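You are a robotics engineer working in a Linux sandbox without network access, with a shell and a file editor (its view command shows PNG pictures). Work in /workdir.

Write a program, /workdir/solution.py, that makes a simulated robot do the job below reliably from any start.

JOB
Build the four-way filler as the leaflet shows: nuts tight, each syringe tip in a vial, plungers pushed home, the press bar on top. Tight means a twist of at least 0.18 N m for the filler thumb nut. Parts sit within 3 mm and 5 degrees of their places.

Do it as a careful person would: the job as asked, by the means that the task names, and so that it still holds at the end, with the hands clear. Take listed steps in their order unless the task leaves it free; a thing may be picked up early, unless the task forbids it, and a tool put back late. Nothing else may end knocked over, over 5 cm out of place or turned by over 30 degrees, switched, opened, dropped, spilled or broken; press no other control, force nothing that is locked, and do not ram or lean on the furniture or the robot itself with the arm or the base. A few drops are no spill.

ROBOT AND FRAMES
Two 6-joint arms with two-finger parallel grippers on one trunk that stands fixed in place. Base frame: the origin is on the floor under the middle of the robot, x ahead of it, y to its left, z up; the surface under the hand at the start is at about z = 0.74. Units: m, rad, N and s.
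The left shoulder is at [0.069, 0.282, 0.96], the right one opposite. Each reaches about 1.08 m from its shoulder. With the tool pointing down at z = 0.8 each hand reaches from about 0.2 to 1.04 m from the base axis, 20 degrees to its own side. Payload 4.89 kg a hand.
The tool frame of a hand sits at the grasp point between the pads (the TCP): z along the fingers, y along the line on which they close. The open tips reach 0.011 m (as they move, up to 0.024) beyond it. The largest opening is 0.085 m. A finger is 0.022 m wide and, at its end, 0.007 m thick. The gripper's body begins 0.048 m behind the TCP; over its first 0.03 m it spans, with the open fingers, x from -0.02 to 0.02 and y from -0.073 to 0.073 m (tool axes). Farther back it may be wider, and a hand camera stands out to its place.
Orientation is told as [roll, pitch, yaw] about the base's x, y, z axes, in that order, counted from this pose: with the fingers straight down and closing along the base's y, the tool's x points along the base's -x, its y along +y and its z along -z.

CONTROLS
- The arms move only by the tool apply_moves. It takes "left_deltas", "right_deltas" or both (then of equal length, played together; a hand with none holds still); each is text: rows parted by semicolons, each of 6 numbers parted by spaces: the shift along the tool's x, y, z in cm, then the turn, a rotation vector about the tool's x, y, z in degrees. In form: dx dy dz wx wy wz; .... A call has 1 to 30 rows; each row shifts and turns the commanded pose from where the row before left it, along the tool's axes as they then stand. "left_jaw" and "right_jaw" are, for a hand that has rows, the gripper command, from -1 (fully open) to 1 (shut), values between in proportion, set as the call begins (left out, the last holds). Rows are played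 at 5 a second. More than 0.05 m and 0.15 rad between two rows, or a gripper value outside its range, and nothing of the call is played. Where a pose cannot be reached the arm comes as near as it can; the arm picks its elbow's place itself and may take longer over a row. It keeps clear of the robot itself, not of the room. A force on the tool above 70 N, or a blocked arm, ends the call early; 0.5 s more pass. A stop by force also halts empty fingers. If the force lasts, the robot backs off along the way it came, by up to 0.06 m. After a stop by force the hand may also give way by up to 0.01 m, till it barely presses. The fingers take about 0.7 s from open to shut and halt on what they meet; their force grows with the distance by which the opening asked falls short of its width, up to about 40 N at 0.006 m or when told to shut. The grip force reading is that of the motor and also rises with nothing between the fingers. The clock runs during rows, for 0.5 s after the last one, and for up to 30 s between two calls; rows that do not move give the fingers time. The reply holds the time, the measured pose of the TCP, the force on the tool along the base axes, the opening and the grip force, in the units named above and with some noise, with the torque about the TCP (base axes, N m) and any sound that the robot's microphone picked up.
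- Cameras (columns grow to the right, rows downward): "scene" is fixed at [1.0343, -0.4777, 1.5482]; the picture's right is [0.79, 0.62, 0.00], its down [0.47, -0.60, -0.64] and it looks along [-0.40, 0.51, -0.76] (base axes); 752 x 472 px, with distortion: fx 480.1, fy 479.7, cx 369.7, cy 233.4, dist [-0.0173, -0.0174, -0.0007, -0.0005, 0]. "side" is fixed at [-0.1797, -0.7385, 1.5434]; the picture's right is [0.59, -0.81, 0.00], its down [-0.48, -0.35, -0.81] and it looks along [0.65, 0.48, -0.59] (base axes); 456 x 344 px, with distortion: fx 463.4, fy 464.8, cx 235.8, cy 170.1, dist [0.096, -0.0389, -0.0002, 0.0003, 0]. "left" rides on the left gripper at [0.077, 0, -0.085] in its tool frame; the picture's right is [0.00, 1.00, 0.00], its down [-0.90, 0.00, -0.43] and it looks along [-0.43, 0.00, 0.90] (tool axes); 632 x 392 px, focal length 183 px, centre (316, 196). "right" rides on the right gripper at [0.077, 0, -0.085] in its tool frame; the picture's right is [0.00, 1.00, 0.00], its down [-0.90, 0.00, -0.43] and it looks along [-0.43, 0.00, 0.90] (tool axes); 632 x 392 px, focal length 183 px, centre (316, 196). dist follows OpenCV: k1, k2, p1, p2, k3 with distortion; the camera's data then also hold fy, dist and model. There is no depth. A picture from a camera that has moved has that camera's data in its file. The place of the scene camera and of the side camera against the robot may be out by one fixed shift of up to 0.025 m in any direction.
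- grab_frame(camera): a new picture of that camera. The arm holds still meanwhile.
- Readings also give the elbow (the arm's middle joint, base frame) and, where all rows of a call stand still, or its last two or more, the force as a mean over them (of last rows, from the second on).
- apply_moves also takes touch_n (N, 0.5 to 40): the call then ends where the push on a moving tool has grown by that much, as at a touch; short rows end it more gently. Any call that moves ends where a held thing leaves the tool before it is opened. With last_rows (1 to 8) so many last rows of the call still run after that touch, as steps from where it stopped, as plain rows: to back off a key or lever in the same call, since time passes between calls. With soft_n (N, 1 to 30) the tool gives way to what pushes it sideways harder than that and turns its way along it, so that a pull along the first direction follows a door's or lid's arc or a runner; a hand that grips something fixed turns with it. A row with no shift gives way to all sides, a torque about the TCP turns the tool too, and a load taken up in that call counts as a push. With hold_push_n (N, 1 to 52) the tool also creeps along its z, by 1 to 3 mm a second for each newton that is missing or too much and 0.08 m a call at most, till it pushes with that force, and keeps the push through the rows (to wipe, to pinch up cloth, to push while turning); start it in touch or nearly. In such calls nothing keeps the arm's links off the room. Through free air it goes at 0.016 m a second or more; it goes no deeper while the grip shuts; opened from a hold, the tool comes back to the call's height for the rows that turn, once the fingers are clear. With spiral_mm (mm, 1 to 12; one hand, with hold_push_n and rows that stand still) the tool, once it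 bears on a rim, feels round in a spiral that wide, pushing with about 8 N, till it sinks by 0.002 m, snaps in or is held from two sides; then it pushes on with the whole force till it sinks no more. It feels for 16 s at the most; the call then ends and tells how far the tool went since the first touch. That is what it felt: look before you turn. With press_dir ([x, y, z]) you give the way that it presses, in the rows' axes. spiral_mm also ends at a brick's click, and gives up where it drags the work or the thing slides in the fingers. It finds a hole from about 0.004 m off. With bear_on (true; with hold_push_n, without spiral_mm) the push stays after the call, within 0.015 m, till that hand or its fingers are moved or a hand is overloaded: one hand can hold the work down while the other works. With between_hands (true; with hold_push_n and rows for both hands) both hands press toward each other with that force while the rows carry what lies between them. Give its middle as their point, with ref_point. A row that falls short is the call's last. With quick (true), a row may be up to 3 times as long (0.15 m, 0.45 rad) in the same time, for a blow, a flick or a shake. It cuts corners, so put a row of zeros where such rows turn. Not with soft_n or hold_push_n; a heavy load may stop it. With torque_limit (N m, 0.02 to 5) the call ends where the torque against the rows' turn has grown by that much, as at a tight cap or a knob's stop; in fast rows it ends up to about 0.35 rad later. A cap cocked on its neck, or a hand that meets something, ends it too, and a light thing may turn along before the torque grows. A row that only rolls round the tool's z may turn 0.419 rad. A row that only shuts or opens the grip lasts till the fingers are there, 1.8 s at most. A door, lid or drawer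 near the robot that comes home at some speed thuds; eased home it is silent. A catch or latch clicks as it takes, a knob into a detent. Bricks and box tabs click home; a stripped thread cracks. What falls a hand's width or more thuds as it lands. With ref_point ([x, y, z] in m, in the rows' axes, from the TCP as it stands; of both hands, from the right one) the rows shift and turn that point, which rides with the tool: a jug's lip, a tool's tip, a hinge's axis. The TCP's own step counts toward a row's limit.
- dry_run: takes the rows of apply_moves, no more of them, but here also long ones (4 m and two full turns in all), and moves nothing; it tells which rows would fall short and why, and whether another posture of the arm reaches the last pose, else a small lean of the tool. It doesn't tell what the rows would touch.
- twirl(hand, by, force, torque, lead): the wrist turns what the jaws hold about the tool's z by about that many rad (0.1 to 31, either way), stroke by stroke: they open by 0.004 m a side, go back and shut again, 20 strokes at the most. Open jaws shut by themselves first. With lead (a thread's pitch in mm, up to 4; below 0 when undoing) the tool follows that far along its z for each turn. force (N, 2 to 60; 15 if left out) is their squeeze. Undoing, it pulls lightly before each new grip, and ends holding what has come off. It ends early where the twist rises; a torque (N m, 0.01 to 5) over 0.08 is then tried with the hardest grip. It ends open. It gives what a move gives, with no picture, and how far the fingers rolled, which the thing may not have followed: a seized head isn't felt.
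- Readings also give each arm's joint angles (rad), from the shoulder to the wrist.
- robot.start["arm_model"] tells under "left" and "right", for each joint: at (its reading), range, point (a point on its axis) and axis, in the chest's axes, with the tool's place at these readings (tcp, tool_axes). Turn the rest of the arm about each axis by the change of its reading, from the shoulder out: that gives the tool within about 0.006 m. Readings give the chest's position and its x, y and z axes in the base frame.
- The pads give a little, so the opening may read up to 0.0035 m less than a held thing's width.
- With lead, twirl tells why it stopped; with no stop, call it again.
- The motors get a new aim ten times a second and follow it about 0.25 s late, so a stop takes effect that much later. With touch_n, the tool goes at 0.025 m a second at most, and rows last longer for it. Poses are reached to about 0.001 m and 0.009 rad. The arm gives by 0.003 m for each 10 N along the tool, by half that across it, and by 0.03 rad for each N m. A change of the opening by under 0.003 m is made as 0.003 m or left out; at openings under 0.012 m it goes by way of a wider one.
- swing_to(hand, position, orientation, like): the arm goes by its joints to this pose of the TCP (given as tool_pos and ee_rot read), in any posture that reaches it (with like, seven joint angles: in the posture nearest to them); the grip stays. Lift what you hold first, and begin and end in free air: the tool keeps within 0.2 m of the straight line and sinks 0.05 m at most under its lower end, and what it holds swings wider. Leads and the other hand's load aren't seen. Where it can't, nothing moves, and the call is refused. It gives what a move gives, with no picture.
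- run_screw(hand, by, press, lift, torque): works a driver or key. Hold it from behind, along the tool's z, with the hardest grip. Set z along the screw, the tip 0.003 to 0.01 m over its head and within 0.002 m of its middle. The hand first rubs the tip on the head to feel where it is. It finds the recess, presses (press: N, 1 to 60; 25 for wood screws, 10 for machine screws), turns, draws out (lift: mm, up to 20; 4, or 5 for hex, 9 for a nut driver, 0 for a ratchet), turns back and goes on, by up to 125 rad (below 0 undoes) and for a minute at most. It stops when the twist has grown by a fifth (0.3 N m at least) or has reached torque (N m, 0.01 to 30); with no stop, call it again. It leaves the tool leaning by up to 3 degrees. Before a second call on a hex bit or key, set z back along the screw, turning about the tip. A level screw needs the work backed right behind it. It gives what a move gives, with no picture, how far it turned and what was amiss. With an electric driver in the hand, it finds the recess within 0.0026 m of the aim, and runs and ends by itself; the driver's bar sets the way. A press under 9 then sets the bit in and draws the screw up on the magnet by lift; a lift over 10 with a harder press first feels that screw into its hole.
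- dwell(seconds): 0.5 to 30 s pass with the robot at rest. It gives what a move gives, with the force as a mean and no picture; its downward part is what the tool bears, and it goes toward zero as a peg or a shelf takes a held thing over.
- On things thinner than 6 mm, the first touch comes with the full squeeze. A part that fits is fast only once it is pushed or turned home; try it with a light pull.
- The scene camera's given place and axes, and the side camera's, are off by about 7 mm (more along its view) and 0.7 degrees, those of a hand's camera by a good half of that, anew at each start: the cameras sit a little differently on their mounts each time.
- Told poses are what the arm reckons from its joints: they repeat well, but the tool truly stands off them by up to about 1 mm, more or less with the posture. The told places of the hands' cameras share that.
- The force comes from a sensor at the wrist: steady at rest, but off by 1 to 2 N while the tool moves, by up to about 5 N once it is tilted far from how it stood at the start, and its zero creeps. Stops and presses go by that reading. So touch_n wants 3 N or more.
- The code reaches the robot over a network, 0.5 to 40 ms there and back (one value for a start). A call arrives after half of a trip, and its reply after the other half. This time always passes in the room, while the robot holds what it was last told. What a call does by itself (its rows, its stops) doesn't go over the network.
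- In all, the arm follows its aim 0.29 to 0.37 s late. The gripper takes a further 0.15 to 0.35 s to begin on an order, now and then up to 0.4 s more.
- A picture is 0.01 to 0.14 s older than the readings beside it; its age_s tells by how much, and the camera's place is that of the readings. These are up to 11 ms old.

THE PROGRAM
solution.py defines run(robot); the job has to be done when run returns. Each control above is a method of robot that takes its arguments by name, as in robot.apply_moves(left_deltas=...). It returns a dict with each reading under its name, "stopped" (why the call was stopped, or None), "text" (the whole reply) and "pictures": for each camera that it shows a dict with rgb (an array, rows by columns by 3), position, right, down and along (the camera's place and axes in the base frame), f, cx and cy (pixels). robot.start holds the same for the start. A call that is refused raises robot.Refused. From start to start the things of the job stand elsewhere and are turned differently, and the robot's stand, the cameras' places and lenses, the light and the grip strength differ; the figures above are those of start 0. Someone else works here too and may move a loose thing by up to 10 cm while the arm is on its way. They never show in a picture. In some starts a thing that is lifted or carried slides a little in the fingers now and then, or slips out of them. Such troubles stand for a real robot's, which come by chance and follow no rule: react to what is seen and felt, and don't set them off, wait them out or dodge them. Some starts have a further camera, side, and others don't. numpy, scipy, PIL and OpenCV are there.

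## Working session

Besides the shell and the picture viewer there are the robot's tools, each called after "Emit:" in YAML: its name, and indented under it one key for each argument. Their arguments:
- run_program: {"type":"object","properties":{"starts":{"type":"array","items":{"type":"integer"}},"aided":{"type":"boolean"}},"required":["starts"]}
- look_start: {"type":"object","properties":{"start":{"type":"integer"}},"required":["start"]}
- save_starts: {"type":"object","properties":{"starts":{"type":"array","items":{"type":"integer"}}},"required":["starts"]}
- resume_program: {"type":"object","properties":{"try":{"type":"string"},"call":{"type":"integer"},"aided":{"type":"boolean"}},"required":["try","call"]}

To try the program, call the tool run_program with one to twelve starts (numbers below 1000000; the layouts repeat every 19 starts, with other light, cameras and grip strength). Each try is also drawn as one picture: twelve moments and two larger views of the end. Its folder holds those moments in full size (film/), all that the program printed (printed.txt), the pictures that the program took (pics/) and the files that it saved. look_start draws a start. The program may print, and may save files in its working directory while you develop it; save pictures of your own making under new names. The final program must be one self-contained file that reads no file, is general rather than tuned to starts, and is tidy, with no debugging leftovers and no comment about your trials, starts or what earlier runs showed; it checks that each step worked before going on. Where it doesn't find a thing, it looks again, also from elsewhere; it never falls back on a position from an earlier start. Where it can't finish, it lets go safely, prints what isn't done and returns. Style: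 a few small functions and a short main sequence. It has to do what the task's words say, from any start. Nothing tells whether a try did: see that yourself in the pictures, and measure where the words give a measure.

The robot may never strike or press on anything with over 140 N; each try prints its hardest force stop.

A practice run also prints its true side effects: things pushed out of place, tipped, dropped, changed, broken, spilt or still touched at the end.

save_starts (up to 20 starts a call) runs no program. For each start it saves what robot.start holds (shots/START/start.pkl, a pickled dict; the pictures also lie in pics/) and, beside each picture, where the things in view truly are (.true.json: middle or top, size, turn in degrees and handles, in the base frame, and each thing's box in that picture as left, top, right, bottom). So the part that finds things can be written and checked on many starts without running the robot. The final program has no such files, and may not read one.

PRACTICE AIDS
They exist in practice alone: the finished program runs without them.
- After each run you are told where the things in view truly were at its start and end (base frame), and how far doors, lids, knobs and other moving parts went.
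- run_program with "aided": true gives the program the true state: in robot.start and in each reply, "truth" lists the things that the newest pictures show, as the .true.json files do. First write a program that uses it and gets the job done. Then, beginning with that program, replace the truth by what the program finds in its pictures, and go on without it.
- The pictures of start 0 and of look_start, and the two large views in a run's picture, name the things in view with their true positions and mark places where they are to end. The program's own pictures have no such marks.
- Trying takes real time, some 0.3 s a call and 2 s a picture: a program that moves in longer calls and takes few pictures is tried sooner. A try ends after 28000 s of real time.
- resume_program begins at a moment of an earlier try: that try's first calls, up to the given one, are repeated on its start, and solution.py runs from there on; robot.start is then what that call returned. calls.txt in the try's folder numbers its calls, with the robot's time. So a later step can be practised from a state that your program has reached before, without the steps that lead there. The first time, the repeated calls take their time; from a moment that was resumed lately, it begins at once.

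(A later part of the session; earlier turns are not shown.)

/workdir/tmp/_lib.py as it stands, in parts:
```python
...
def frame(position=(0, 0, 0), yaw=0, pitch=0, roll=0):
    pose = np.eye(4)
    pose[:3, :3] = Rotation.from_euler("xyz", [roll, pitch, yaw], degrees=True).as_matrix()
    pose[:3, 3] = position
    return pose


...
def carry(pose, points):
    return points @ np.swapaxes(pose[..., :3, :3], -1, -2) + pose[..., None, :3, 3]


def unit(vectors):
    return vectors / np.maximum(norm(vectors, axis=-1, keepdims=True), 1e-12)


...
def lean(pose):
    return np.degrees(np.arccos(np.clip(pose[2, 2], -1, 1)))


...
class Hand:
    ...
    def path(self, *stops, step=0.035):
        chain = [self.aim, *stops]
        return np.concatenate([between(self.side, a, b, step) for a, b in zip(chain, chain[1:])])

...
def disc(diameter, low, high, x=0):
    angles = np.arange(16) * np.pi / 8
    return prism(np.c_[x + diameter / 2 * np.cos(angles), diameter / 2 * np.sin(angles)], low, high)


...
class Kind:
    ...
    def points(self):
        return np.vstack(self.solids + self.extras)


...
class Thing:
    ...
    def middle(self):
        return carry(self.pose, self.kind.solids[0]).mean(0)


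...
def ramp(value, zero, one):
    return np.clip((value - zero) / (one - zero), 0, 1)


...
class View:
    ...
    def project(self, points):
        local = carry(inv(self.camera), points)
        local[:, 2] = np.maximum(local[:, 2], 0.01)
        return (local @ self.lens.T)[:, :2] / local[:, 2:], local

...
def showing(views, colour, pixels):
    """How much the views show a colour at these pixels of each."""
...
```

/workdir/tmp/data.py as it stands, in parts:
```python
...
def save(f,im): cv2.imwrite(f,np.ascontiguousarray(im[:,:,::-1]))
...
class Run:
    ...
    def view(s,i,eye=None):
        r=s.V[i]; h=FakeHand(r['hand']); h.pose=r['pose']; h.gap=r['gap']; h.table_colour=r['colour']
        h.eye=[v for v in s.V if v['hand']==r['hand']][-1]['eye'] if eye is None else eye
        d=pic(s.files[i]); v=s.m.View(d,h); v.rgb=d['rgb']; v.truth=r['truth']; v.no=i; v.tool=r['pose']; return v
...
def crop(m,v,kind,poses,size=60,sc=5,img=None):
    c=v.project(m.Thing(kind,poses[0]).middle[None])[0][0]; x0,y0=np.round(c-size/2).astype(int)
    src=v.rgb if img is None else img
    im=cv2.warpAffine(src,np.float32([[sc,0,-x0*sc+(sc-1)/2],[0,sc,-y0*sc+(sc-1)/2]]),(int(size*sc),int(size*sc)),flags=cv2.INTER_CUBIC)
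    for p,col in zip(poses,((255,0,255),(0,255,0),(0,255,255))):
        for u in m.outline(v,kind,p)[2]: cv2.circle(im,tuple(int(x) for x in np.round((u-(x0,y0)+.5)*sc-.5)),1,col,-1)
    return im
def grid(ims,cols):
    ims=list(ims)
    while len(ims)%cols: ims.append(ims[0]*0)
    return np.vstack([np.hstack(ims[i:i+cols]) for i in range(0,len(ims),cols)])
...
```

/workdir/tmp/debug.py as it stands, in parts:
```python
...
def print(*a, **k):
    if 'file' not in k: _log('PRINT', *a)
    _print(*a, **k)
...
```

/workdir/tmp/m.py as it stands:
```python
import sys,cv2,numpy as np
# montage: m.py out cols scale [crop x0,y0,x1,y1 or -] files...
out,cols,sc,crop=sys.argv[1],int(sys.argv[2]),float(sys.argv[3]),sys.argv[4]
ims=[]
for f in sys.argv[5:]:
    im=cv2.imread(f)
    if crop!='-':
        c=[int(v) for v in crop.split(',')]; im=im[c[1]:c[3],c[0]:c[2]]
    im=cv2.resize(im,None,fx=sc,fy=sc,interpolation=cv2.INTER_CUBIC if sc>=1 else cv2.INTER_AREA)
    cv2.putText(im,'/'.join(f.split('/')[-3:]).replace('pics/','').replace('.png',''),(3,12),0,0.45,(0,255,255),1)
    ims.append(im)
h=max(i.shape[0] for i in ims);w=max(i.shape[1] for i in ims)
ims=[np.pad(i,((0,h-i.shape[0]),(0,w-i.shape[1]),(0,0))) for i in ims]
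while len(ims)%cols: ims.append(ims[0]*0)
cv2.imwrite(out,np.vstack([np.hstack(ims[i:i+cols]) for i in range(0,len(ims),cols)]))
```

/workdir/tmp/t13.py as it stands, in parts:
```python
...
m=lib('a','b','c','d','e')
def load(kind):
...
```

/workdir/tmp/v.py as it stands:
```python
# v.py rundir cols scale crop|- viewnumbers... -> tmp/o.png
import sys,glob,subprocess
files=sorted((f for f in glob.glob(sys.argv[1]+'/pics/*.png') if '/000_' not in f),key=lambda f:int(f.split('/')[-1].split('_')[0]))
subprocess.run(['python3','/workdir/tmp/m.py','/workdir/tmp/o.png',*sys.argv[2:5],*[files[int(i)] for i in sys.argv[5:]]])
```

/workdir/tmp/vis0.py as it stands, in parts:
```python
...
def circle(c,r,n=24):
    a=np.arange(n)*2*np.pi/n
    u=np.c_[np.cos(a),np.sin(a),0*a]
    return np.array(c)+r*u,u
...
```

```bash
cd /workdir && for s in 43 51 56; do echo "=== $s"; grep -n -B9 -A7 "PRINT" runs/034_start$s/log.txt | grep -v "find_leaflet" | cut -c1-200; done
```

```text
=== 43
87- 189   490   in at [0. 0. 0.]
88- 190   493 release 7.0! F[-0.4, 1.3, 0.3] M[-0.13, -0.12, 0.01]
89- 193   495   fit in_seat upright v55 sup 0.99 pl 0.78 moved[-0.2 -1.7 -3.3] 
90- 193   495 in_seat True
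91- 193   495 mount ======== upright 105
92- 193   495 plan right w12 tilt 0/0 seated True short 0 from[ 940.1 -385.4  746. ] lean 0 to[ 880.5 -118.   746. ]
93- 195   502   fit pick upright v56 sup 0.99 pl 0.87 moved[-0.4 -0.5 -0. ] 
94- 198   509 pick gap 12.1 off[-0.8  0.   0.7]
95- 199   510   * apply_moves stopped in row 5 (right hand): the held thing left the tool; the commanded pose is now the measured one [ 936.1 -376.9  938.8]
96: 199   510 PRINT Setback: the upright slipped out of the fingers
101- 248   605   found plate 1.72[,801.1,-460.6,760.9]L0 0.88[,812.3,-529.5,760.9]L0 
102- 248   605   found bar 1.88[,677.3,-551.1,753.,]L0 
103- 248   605   fit find upright v73 sup 0.05 pl -0.07 moved[4.  2.9 0. ] 
--
115- 263   675   fit see_load upright v82 sup 0.95 pl 0.39 moved[ 1.2 -0.6 -0.2] 
116- 263   675   fit track_base base v82 sup 0.97 pl 0.82 moved[-0.  -0.2  0. ] 
117- 269   689   peck 3 15.0! 31.0! -0.5 ..
118- 269   689   in at [-0.2 -0.1 26.5]
119- 270   692 release 7.1! F[-0.3, 1.5, -0.7] M[-0.28, -0.21, -0.1]
120- 273   694   fit in_seat upright v83 sup 0.48 pl 0.01 moved[-3.8  1.8  8.4] 
121- 273   694 in_seat False
122- 281   717   fit in_seat upright v86 sup 0.15 pl 0.08 moved[ -1.2   0.9 -10.4] 
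123- 281   717 in_seat False
124: 281   717 PRINT Setback: the upright did not stay in its seat
125- 291   742   fit in_seat upright v89 sup 0.01 pl 0.00 moved[ 0.8 -0.3  0.7] 
126- 291   742 in_seat False
131- 330   812   found plate 1.77[,802.3,-460.9,759.7]L0 0.96[,813.4,-530.3,759.3]L0 
=== 51
5-  39    71   fit identify base v17 sup 0.78 pl 0.41 moved[ 2.6 -3.9 -0. ]  [ 2.2  2.2 -5.8 -7.8 -7.  -4.6] [-1.6  1.9  2.7  1.9 -9.7  9.5]
6-  39    71   found plate 1.75[,725.3,-486.8,760.2]L0 
7-  39    71   found bar 2.04[,605.5,-436.8,750.5]L3 
8-  39    71   found upright 1.46[,868.3,-426.2,813.5]L0 1.45[,858.8,-489.4,813.5]L0 
9-  39    71   found plunger 1.30[696.1,212.9,789.5]L0 1.27[698.7,165.,789.5]L0 1.24[703.9,69.5,789.5]L0 1.09[701.2,117.3,789.5]L0 
10-  39    71   found barrel 1.56[793.6,79.7,793.,]L0 1.49[795.6,127.7,793.,]L0 1.46[799.3,223.8,793.,]L0 1.44[797.5,175.6,793.,]L0 
11-  39    71   found nut 1.52[854.4,-5.9,751.8]L0 1.42[,557.3,-134.,,751.9]L0 
12-  39    71   found vial 1.59[938.1,118.7,767.,]L0 1.43[773.9,-69.5,767.,]L0 1.33[667.9,,4.,767.,]L0 1.30[621.7,327.2,767.,]L0 
13-  52   118   fit calibrate base v22 sup 0.06 pl 0.03 moved[-2.4 -1.4  0. ]  [  2.2   0.4  -3.7 -10.   -8.9   4.8]
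14:  52   118 PRINT Setback: the base is not where it was
19-  93   193   fit identify base v40 sup 0.79 pl 0.41 moved[ 0.2  0.5 -0. ]  [ 3.   2.4 -6.  -7.1 -6.8 -4.5] [-1.   1.6  2.5  1.1 -9.6  9.3]
20-  93   193   found plate 1.76[,725.3,-486.1,760.3]L0 1.07[,732.2,-407.,,760.7]L0 
21-  93   193   found bar 2.02[,605.6,-436.2,750.4]L0 
--
38- 119   276   found nut 1.50[852.7,-6.1,750.9]L0 1.41[,555.2,-134.5,751.4]L0 
39- 119   276   found vial 1.57[935.7,118.3,767.,]L0 1.55[771.9,-69.9,767.,]L0 1.41[665.6,,3.9,767.,]L0 1.22[620.4,326.9,767.,]L0 
40- 119   276 mount ======== vial -60
41- 119   276 plan right w18 tilt 0/0 seated True short 0 from[771.9 -69.9 740. ] lean 0 to[ 730.9 -176.   746. ]
42- 121   295   fit pick vial v51 sup 0.62 pl 0.72 moved[ 2.5 -0.3 -0. ] 
43- 124   302 pick gap 18.0 off[-0.1  0.   0.4]
44- 126   307   fit see_load vial v52 sup 0.78 pl 0.88 moved[ 0.4 -0.6 -1.2] 
45- 126   307   fit track_base base v52 sup 0.84 pl 0.28 moved[-0.   0.2 -0. ] 
46- 237   483   peck 55 4.4! 4.5! 4.4! .. 4.4! 4.3! 4.4!
47: 237   483 PRINT Setback: the vial did not go into its seat
48- 240   490   fit see_load vial v53 sup 0.71 pl 0.59 moved[-1.2  0.1 -1. ] 
49- 242   499 release 4.7! F[0.1, -0.5, 0.6] M[0.07, 0.01, 0.01]
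54- 291   592   found plate 1.73[,723.2,-487.4,760.4]L0 
=== 56
72- 165   425   fit in_seat vial v45 sup 0.86 pl 0.00 moved[-0.8 -2.1 -2.1] 
73- 165   425 in_seat True
74- 165   425 mount ======== upright -105
75- 165   425 plan right w12 tilt 0/0 seated True short 0 from[ 820.4 -310.6  746. ] lean 0 to[ 696.7 -177.3  746. ]
76- 168   438   fit pick upright v46 sup 0.99 pl 0.90 moved[ 0. -0. -0.] 
77- 171   445 pick gap 12.1 off[-0.1  0.   0.3]
78- 173   448   fit see_load upright v47 sup 0.00 pl 0.07 moved[-0. -0.  0.] 
79- 173   448   fit track_base base v47 sup 0.85 pl 0.66 moved[1.  1.3 0. ] 
80- 177   454   peck 2 51.8! 51.9! ..
81: 177   454 PRINT Setback: something is in the way of the upright
82- 180   458   fit see_load upright v48 sup 0.03 pl -0.01 moved[-0.1  0.  -0. ] 
83- 183   465   * apply_moves stopped in row 2 (right hand): the held thing left the tool; the commanded pose is now the measured one [ 821.4 -315.7  935.8]
84- 183   465   peck 1 17.0! ..
```

```bash
cd /workdir && sed -n 96,175p runs/034_start43/log.txt | grep -v "find_leaflet\|found plate\|found bar\|found plunger\|found barrel\|found nut" | cut -c1-200; echo; sed -n 83,125p runs/034_start56/log.txt | grep -v "find_leaflet\|found plate\|found bar\|found plunger\|found barrel\|found nut" | cut -c1-200;  echo; sed -n 48,85p runs/034_start51/log.txt | grep -v "find_leaflet\|found plate\|found bar\|found plunger\|found barrel\|found nut" | cut -c1-200
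```

```text
 199   510 PRINT Setback: the upright slipped out of the fingers
 248   605   fit find upright v73 sup 0.05 pl -0.07 moved[4.  2.9 0. ] 
 248   605   found upright 1.52[,977.,-334.4,774.,]L96 
 248   605 mount ======== upright 105
 255   649   fit examine upright v80 sup 0.91 pl 0.74 moved[ 0.3 -0.3 -0.4] 
 255   649   fit examine upright v80 sup 0.46 pl 0.56 moved[-0.2  0.1 -1.3] 
 255   649   found upright 1.46[,977.3,-334.7,773.7]L84 
 255   649 plan right w50 tilt 39/45 seated True short 0 from[1043.9 -343.3  767. ] lean 84 to[ 880.5 -118.   746. ]
 258   663   fit pick upright v81 sup 0.98 pl 0.50 moved[-0.1  0.4 -0. ] 
 261   669 pick gap 50.0 off[-0.5  0.   0.7]
 263   675   fit see_load upright v82 sup 0.95 pl 0.39 moved[ 1.2 -0.6 -0.2] 
 263   675   fit track_base base v82 sup 0.97 pl 0.82 moved[-0.  -0.2  0. ] 
 269   689   peck 3 15.0! 31.0! -0.5 ..
 269   689   in at [-0.2 -0.1 26.5]
 270   692 release 7.1! F[-0.3, 1.5, -0.7] M[-0.28, -0.21, -0.1]
 273   694   fit in_seat upright v83 sup 0.48 pl 0.01 moved[-3.8  1.8  8.4] 
 273   694 in_seat False
 281   717   fit in_seat upright v86 sup 0.15 pl 0.08 moved[ -1.2   0.9 -10.4] 
 281   717 in_seat False
 281   717 PRINT Setback: the upright did not stay in its seat
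 291   742   fit in_seat upright v89 sup 0.01 pl 0.00 moved[ 0.8 -0.3  0.7] 
 291   742 in_seat False
 330   812   fit find upright v106 sup 0.01 pl -0.00 moved[ 1.1  2.7 -0. ] 
 330   812   found upright 1.58[,751.1,-142.,,752.,]L89 1.01[,748.5,-134.9,770.3]L89 
 330   812 mount ======== upright 105
 337   857   fit examine upright v109 sup 0.91 pl 0.69 moved[ 0.8  0.6 -5.6] 
 337   857   fit examine upright v109 sup 0.94 pl 0.69 moved[-0.1  0.   0.3] 
 337   857   found upright 1.72[,751.9,-141.4,746.5]L90 0.80[,809.1,-121.6,746.1]L90 
 337   857 plan None
 337   857 plan_nudge left at[ 751.9 -141.4  776.5] tilt 0 way[-38.6 -10.4   0. ]
 353   924   fit examine upright v113 sup 0.94 pl 0.78 moved[ 2.4  0.5 -0. ] 
 353   924   fit examine upright v113 sup 0.93 pl 0.77 moved[-0.2  0.  -0.3] 
 353   924   found upright 1.72[,715.5,-151.2,746.5]L90 0.73[695.6,-94.5,746.5]L90 
 353   924 plan right w50 tilt 45/45 seated True short 0 from[ 654.6 -122.1  746.5] lean 90 to[ 880.4 -118.2  746. ]
 355   937   fit pick upright v114 sup 1.00 pl 0.65 moved[ 0.9 -0.7 -0. ] 
 358   943 pick gap 50.0 off[-0.5  0.   0.5]
 361   951   fit see_load upright v115 sup 0.98 pl 0.75 moved[ 0.1 -0.2  0.3] 
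 361   951   fit track_base base v115 sup 0.96 pl 0.42 moved[ 0.1 -0.2 -0. ] 
 364   961   peck 1 0.4 ..
 364   961   in at [0. 0. 0.]
 365   964 release 7.2! F[0.2, 1.2, -0.6] M[-0.31, -0.11, -0.09]
 368   966   fit in_seat upright v116 sup 0.95 pl 0.62 moved[ 2.5 -0.8 -1.1] 
 368   966 in_seat True
 368   966 mount ======== plate 0
 376   987   fit examine plate v119 sup 0.93 pl 0.83 moved[-1.4  0.6  0.3] 
 376   987   fit examine plate v119 sup 0.94 pl 0.83 moved[ 0. -0.  0.] 
 376   987 plan right w44 tilt 0/0 seated True short 0 from[ 800.9 -460.3  756. ] lean 0 to[785.7 -73.1 881. ]
 378   991   fit pick plate v120 sup 1.00 pl 0.87 moved[ 0.3  0.1 -0. ] 
 381   997 pick gap 44.0 off[0.4 0.  0.9]
 384  1005   fit see_load plate v121 sup 0.99 pl 0.86 moved[-0.4  0.2  0.2] 
 386  1010   peck 1 0.4 ..
 386  1010   in at [0. 0. 0.]
 387  1013 release 7.4! F[-0.3, 1.1, -0.5] M[-0.22, -0.11, 0.05]
 390  1015   fit in_seat plate v122 sup 0.99 pl 0.87 moved[ 0.5  0.2 -0.3] 
 390  1015 in_seat True
 390  1015 mount ======== nut -105
 396  1032   fit examine nut v123 sup 0.80 pl 0.54 moved[-0.4  0.1  0.1] 
 396  1032   fit examine nut v123 sup 0.83 pl 0.50 moved[ 1.1  0.7 -0.4] 
 396  1032 plan right w26 tilt 0/0 seated True short 0 from[ 829.2 -213.8  740.5] lean 0 to[691.  -27.8 895. ]
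 398  1047   fit pick nut v126 sup 0.86 pl 0.64 moved[0.5 0.4 0. ] 

 183   465   * apply_moves stopped in row 2 (right hand): the held thing left the tool; the commanded pose is now the measured one [ 821.4 -315.7  935.8]
 183   465   peck 1 17.0! ..
 230   559   fit find upright v65 sup 0.07 pl 0.02 moved[-1.4 -1.2 -0. ] 
 230   559   found upright 1.58[,896.8,-293.8,747.3]L90 1.47[,832.1,-372.7,813.5]L0 0.70[,876.7,-300.5,763.1]L91 
 230   559 mount ======== upright -105
 236   599   fit examine upright v71 sup 0.93 pl 0.84 moved[-0.2 -0.3 -1.2] 
 236   599   fit examine upright v71 sup 0.93 pl 0.84 moved[ 0.  -0.   0.1] 
 236   599   found upright 1.77[,896.6,-294.1,746.2]L90 0.64[,888.2,-298.1,762.5]L90 
 236   599 plan right w50 tilt 0/0 seated False short 0 from[ 885.1 -227.6  746.2] lean 90 to[ 849.7 -478.3  746. ]
 239   618   fit pick upright v73 sup 1.00 pl 0.82 moved[-0.3  0.1 -0. ] 
 242   624 pick gap 49.9 off[ 0.4  0.  -0.3]
 244   630   fit see_load upright v74 sup 0.98 pl 0.79 moved[-0.6 -0.6  0.5] 
 246   639 release -0.4 5.3! F[-0.1, 0.2, 1.4] M[-0.12, 0.06, 0.01]
 255   659   fit examine upright v77 sup 0.92 pl 0.88 moved[ 0.5  0.4 -0.5] 
 255   659   fit examine upright v77 sup 0.93 pl 0.88 moved[0. 0. 0.] 
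 255   659   found upright 1.81[,802.6,-525.6,746.3]L90 
 255   659 plan right w50 tilt 45/45 seated True short 0 from[ 849.9 -477.4  746.3] lean 90 to[ 697.9 -176.7  746. ]
 258   674   fit pick upright v78 sup 1.00 pl 1.04 moved[-0.4 -0.2 -0. ] 
 261   681 pick gap 49.9 off[-0.5  0.   0.9]
 264   691   fit see_load upright v79 sup 0.87 pl 0.76 moved[ 0.4  5.  -0.2] 
 264   691   fit track_base base v79 sup 0.72 pl 0.47 moved[ 0.2  0.7 -0. ] 
 267   701   peck 1 -0.2 ..
 267   701   in at [0. 0. 0.]
 268   704 release 7.4! F[-0.9, 0.1, 1.0] M[-0.05, -0.03, -0.01]
 271   706   fit in_seat upright v80 sup 0.85 pl 0.82 moved[-0.1  0.9  0.4] 
 271   706 in_seat True
 271   706 mount ======== upright 105
 271   706 plan right w12 tilt 0/0 seated True short 0 from[ 832.1 -372.7  746. ] lean 0 to[707.2  33.5 746. ]
 273   712   fit pick upright v81 sup 1.00 pl 0.91 moved[ 0.1  0.  -0. ] 
 276   719 pick gap 12.1 off[-0.1  0.  -0.7]
 278   724   fit see_load upright v82 sup 0.78 pl 0.63 moved[-0.8  0.3  0.1] 
 278   724   fit track_base base v82 sup 0.95 pl 0.73 moved[-0.4  0.6 -0. ] 
 285   743   peck 3 8.2! 9.7! 0.5 ..
 285   743   in at [0.  0.  5.2]

 240   490   fit see_load vial v53 sup 0.71 pl 0.59 moved[-1.2  0.1 -1. ] 
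 242   499 release 4.7! F[0.1, -0.5, 0.6] M[0.07, 0.01, 0.01]
 291   592   found upright 1.47[,857.3,-489.9,813.5]L0 1.44[,866.6,-426.4,813.5]L0 
 291   592   fit find vial v69 sup 0.70 pl 0.76 moved[-3.3  0.4  0. ] 
 291   592   found vial 1.62[935.5,117.9,767.,]L0 1.46[771.1,-69.1,766.7]L0 1.25[620.2,326.8,767.,]L0 1.18[664.7,,3.3,767.,]L0 0.70[935.8,118.4,789.,]L0 
 291   592 mount ======== vial -60
 291   592 plan right w18 tilt 0/0 seated True short 0 from[771.1 -69.2 739.7] lean 0 to[ 730.9 -175.9  746. ]
 293   619   fit pick vial v75 sup 0.75 pl 0.71 moved[ 0.1 -0.3 -0. ] 
 296   626 pick gap 18.0 off[0.6 0.  0.5]
 298   632   fit see_load vial v76 sup 0.64 pl 0.69 moved[-1.2  1.1  0.3] 
 298   632   fit track_base base v76 sup 0.98 pl 0.28 moved[ 0.  0. -0.] 
 305   648   peck 3 4.3! 4.3! -0.1 ..
 305   648   in at [-0.4 -0.7  0. ]
 306   650 release 6.7! F[-0.1, -0.6, 0.7] M[0.11, 0.02, 0.02]
 309   653   fit in_seat vial v77 sup 0.76 pl 0.00 moved[-0.  -0.9 -0.9] 
 309   653 in_seat True
 309   653 mount ======== vial -20
 309   653 plan right w18 tilt 0/0 seated True short 0 from[664.7   3.3 740. ] lean 0 to[ 770.9 -175.5  746. ]
 311   660   fit pick vial v78 sup 0.73 pl 0.79 moved[-0.2  0.8 -0. ] 
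 314   667 pick gap 18.0 off[0.9 0.  1.5]
 316   671   fit see_load vial v79 sup 0.71 pl 0.06 moved[ 0.7 -0.2  0.3] 
 316   671   fit track_base base v79 sup 0.98 pl 0.43 moved[ 0.2 -0.8 -0. ] 
 319   680   peck 1 -0.7 ..
 319   680   in at [0. 0. 0.]
 320   683 release 7.0! F[0.5, -0.5, -0.4] M[0.1, 0.06, 0.01]
 323   686   fit in_seat vial v80 sup 0.86 pl 0.00 moved[ 2.4 -0.8 -3.2] 
 323   686 in_seat False
 330   705   fit in_seat vial v83 sup 0.72 pl 0.22 moved[ 0.3 -0.3 -0.9] 
 330   705 in_seat True
```

```bash
cd /workdir && python3 tmp/v.py runs/034_start56 3 0.8 - 46 47 48 && cp tmp/o.png tmp/o1.png && python3 tmp/v.py runs/034_start43 3 0.8 - 81 82 83 && cp tmp/o.png tmp/o2.png && python3 tmp/v.py runs/034_start51 3 0.8 - 51 52 53 && python3 -c "
import cv2,numpy as np
cv2.imwrite('tmp/o.png',np.vstack([cv2.imread(f) for f in ('tmp/o1.png','tmp/o2.png','tmp/o.png')]))"
```

```text
(no output)
```

View /workdir/tmp/o.png

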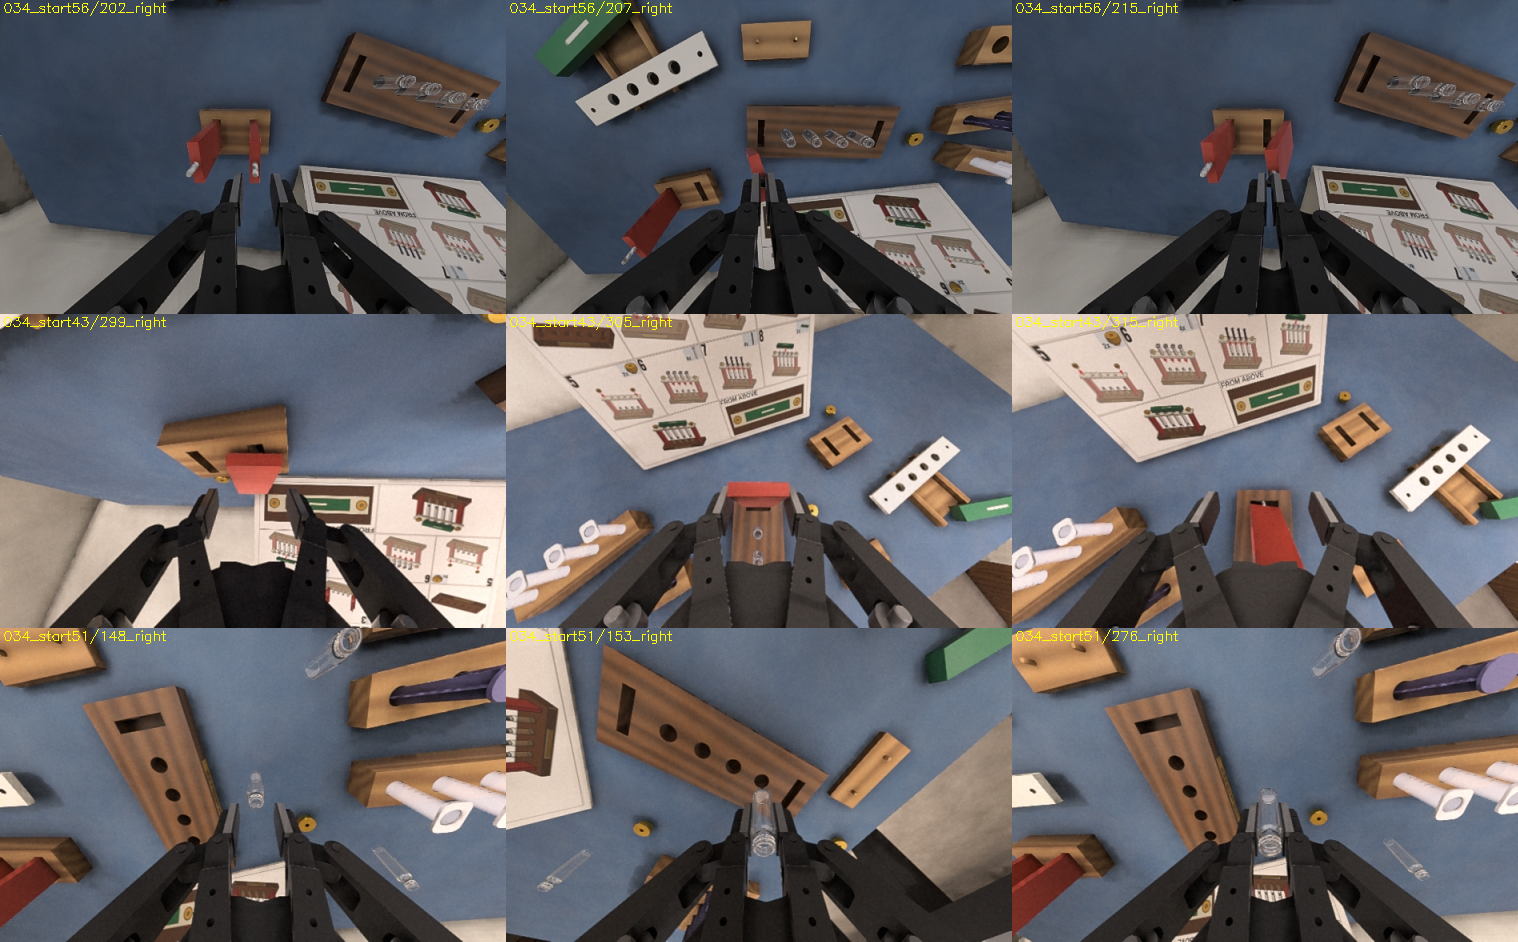

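```bash
cd /workdir && cat > tmp/t37.py <<'E'
from t13 import *
import os
rows={}
for d in sorted(glob.glob('runs/0*_start*')):
    if d[5:8] not in('028','029','030','031') or not os.path.exists(d+'/dbg.pkl'): continue
    V,F=pickle.load(open(d+'/dbg.pkl','rb'))
    K={k.name:k for k in m.PARTS}
    for f in F:
        if f['who']=='pick' and f['kind'] in K and m.lean(f['pose'])<10:
            k=K[f['kind']]; v=V[f['views'][0]]; c0=(k.points.min(0)+k.points.max(0))/2
            T=[t for t in v['truth'] or [] if t['name'].split()[-1]==k.name]
            a,b=[m.carry(p,c0[None])[0] for p in (f['start'],f['pose'])]
            if not T: continue
            t=min(T,key=lambda t:np.linalg.norm(a-t['centre']))
            if np.linalg.norm(a-t['centre'])>.01: continue
            x=m.unit(v['pose'][:3,0]*(1,1,0))
            rows.setdefault(k.name,[]).append([(a-t['centre'])@x*1000,(b-t['centre'])@x*1000])
for k,r in rows.items():
    r=np.array(r); r=np.c_[r,r.mean(1)]
    print(k.ljust(8),len(r),'mean',r.mean(0).round(2),'sd',r.std(0).round(2),'max',abs(r).max(0).round(1))
E
python3 tmp/t37.py; grep -n "" runs/034_start56/calls.txt | sed -n 168,186p | cut -c1-150
cat > tmp/t38.py <<'E'
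from t13 import *
import os
ims=[];S=[]
for d in sorted(glob.glob('runs/0*_start*')):
    if d[5:8] not in('028','029','030','031','034') or not os.path.exists(d+'/dbg.pkl'): continue
    R=Run(m,d); last=None
    for f in R.F:
        if f['kind']=='upright' and f['who']=='examine': last=f
        if f['kind']=='upright' and f['who']=='plan' and last is not None:
            p=f['things'][f['part']][1]
            if m.lean(p)>20: S.append((d,last['views'],p,[t for i,t in enumerate(f['things']) if i!=f['part']]))
            last=None
pickle.dump(S,open('tmp/upl.pkl','wb')); print(len(S),[(s[0][5:],s[1][0]) for s in S])
E
python3 tmp/t38.py
```

```text
vial     122 mean [-0.09 -0.37 -0.23] sd [0.88 1.03 0.73] max [2.8 3.2 2.3]
upright  60 mean [-0.07  0.5   0.21] sd [0.52 0.83 0.57] max [1.2 4.6 2.7]
plate    34 mean [-0.14 -0.17 -0.16] sd [0.37 0.36 0.36] max [0.9 1.2 1.1]
nut      61 mean [ 0.03 -0.66 -0.32] sd [0.4  0.56 0.43] max [1.  2.  1.4]
barrel   75 mean [ 0.02 -0.47 -0.22] sd [0.85 0.6  0.68] max [1.8 1.9 1.8]
plunger  12 mean [0.41 0.41 0.41] sd [0.73 0.66 0.52] max [1.6 1.4 1.3]
bar      9 mean [0.24 0.26 0.25] sd [0.39 0.55 0.38] max [1.3 1.4 1.2]
168:168 437.9 s grab_frame
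169:169 438.9 s apply_moves
170:170 443.4 s apply_moves
171:171 444.9 s apply_moves
172:172 448.3 s apply_moves
173:173 448.3 s grab_frame
174:174 449.4 s apply_moves
175:175 450.4 s apply_moves
176:176 451.5 s apply_moves
177:177 453.5 s apply_moves
178:178 454.5 s apply_moves
179:179 457.7 s apply_moves
180:180 457.7 s grab_frame
181:181 458.8 s apply_moves
182:182 463.9 s apply_moves
183:183 465.0 s apply_moves
184:184 466.1 s apply_moves
185:185 473.2 s apply_moves
186:186 473.2 s grab_frame
18 [('031_start0', 184), ('031_start0', 189), ('031_start1', 99), ('031_start1', 123), ('031_start1', 146), ('031_start1', 169), ('031_start2', 186), ('031_start2', 215), ('031_start4', 84), ('031_start6', 180), ('031_start6', 185), ('031_start7', 108), ('031_start7', 134), ('034_start43', 79), ('034_start43', 108), ('034_start43', 112), ('034_start56', 70), ('034_start56', 75)]
```

```bash
cd /workdir && cat > tmp/t39.py <<'E'
from t13 import *
S=pickle.load(open('tmp/upl.pkl','rb')); ims=[]; Rs={}
for j,(d,vn,p,th) in enumerate(S):
    R=Rs.get(d) or Rs.setdefault(d,Run(m,d))
    for i in vn:
        v=R.view(i); im=crop(m,v,m.UPRIGHT,[p],size=230,sc=170/230)
        c=v.project(m.Thing(m.UPRIGHT,p).middle[None])[0][0]; u=(v.project(m.carry(p,np.array([[0,0,.165]])))[0][0]-c+115)*170/230
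        cv2.circle(im,tuple(int(x) for x in u),3,(0,255,0),-1); cv2.putText(im,str(j),(2,14),0,.5,(255,255,0),1); ims.append(im[:170,:170])
save('tmp/o.png',grid(ims,9))
E
python3 tmp/t39.py
```

```text
(no output)
```

View /workdir/tmp/o.png

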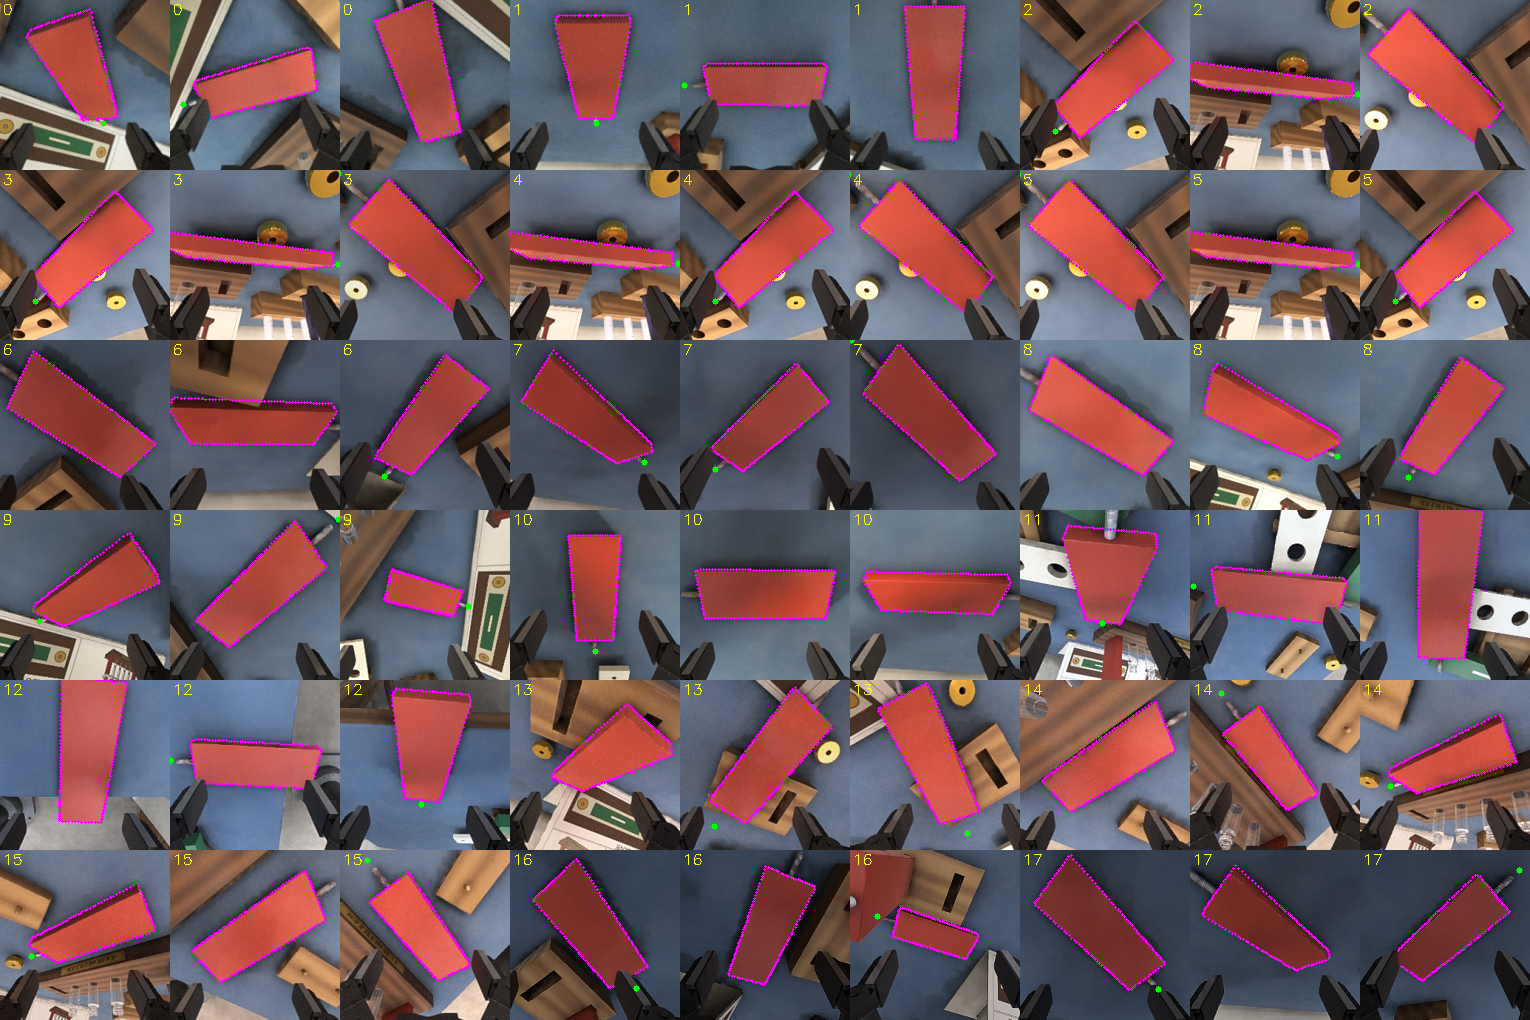

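```bash
cd /workdir && cat > tmp/t40.py <<'E'
from t13 import *
S=pickle.load(open('tmp/upl.pkl','rb')); Rs={}
K=m.UPRIGHT
line=np.array([[0,0,z/1000] for z in range(139,156,2)])
def steel(v,a,b,c):
    red,light,blue=cv2.split(np.log(v.tone)); warm,lime=red-light,light-blue
    like=m.ramp(np.hypot(warm-c[0],lime-c[1]),a,b); k=np.float32(v.clear)
    v.maps['steel']=np.dstack([like*k,k]).astype(np.float32)
for j,(d,vn,p,th) in enumerate(S):
    R=Rs.get(d) or Rs.setdefault(d,Run(m,d)); vs=[R.view(i) for i in vn]
    q=p@m.frame((0,0,.135),pitch=180)
    if j in(11,13): p,q=q,p
    col=[]
    for v in vs:
        u=np.float32(v.project(m.carry(p,line))[0]); t=np.log(cv2.remap(v.tone,u[:,:1],u[:,1:],cv2.INTER_LINEAR)[:,0]+1e-3); ok=cv2.remap(v.clear,u[:,:1],u[:,1:],cv2.INTER_NEAREST)[:,0]>0
        if ok.sum()>3: t=np.median(t[ok],0); col.append('%.2f,%.2f,%.2f'%(t[0]-t[1],t[1]-t[2],t[1]))
    o=[]
    sh=lambda x,P,c='steel':m.showing(vs,c,[v.project(m.carry(x,P))[0] for v in vs])
    o.append('%.2f/%.2f'%tuple(sh(x,K.mark[1],'white') for x in(p,q)))
    for a,b,c in((.2,.1,(.15,.18)),(.2,.12,(.17,.2))):
        for v in vs: steel(v,a,b,c)
        o.append('%.2f/%.2f'%tuple(sh(x,line)-sh(x,m.disc(26,144,152)) for x in(p,q)))
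    print(j,o,col)
E
python3 tmp/t40.py
```

```text
0 ['0.30/0.00', '0.29/0.01', '0.33/0.00'] ['0.29,0.19,0.46', '0.25,0.16,0.20']
1 ['0.19/0.00', '0.31/-0.01', '0.44/-0.00'] ['0.31,0.19,0.41', '0.30,0.19,-0.08', '0.31,0.17,0.04']
2 ['0.07/0.00', '0.29/0.11', '0.37/0.13'] ['0.34,0.20,-0.01', '1.01,0.36,-0.48', '0.25,0.18,0.03']
3 ['0.01/0.00', '0.24/0.10', '0.35/0.12'] ['0.30,0.20,-0.04', '1.00,0.35,-0.47', '0.25,0.18,-0.03']
4 ['0.00/0.00', '0.28/0.11', '0.37/0.13'] ['0.99,0.35,-0.46', '0.28,0.20,0.00', '0.25,0.19,-0.06']
5 ['0.04/0.00', '0.29/0.09', '0.38/0.11'] ['0.25,0.19,-0.11', '1.00,0.35,-0.47', '0.26,0.21,0.08']
6 ['0.11/0.00', '0.28/-0.00', '0.41/-0.00'] ['0.31,0.21,-0.21', '0.37,0.21,-0.06', '0.41,0.20,0.04']
7 ['0.03/0.00', '0.39/-0.00', '0.50/0.00'] ['0.37,0.19,0.08', '0.38,0.22,-0.12', '0.27,0.22,0.07']
8 ['0.15/0.00', '0.43/-0.00', '0.48/-0.00'] ['0.25,0.19,0.07', '0.54,0.22,-0.01', '0.54,0.20,-0.18']
9 ['0.21/0.00', '0.28/0.01', '0.35/0.00'] ['0.70,0.23,-0.13', '0.24,0.19,0.17', '0.16,0.16,0.30']
10 ['0.01/0.00', '0.38/-0.00', '0.46/0.00'] ['0.47,0.19,-0.30', '0.28,0.24,-0.07', '0.27,0.17,-0.35']
11 ['0.36/0.00', '0.42/-0.02', '0.49/-0.02'] ['0.20,0.16,0.46', '0.33,0.19,-0.12', '0.36,0.21,0.11']
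12 ['0.38/0.11', '0.51/0.02', '0.55/0.03'] ['0.21,0.18,0.26', '0.26,0.18,0.13', '0.41,0.22,0.28']
13 ['0.13/0.00', '0.14/-0.02', '0.19/-0.02'] ['0.66,0.25,0.03', '0.30,0.24,-0.28', '0.21,0.19,0.06']
14 ['0.15/0.00', '0.39/-0.00', '0.58/-0.00'] ['0.23,0.16,0.01', '0.23,0.18,-0.04', '0.27,0.15,0.26']
15 ['0.07/0.00', '0.42/-0.00', '0.53/0.00'] ['0.46,0.20,0.03', '0.24,0.16,0.12', '0.32,0.23,-0.17']
16 ['0.06/0.00', '0.45/-0.02', '0.58/-0.03'] ['0.23,0.19,0.22', '0.29,0.21,0.08']
17 ['0.34/0.00', '0.60/0.01', '0.67/0.00'] ['0.46,0.22,0.02', '0.20,0.19,0.40', '0.25,0.19,0.18']
```

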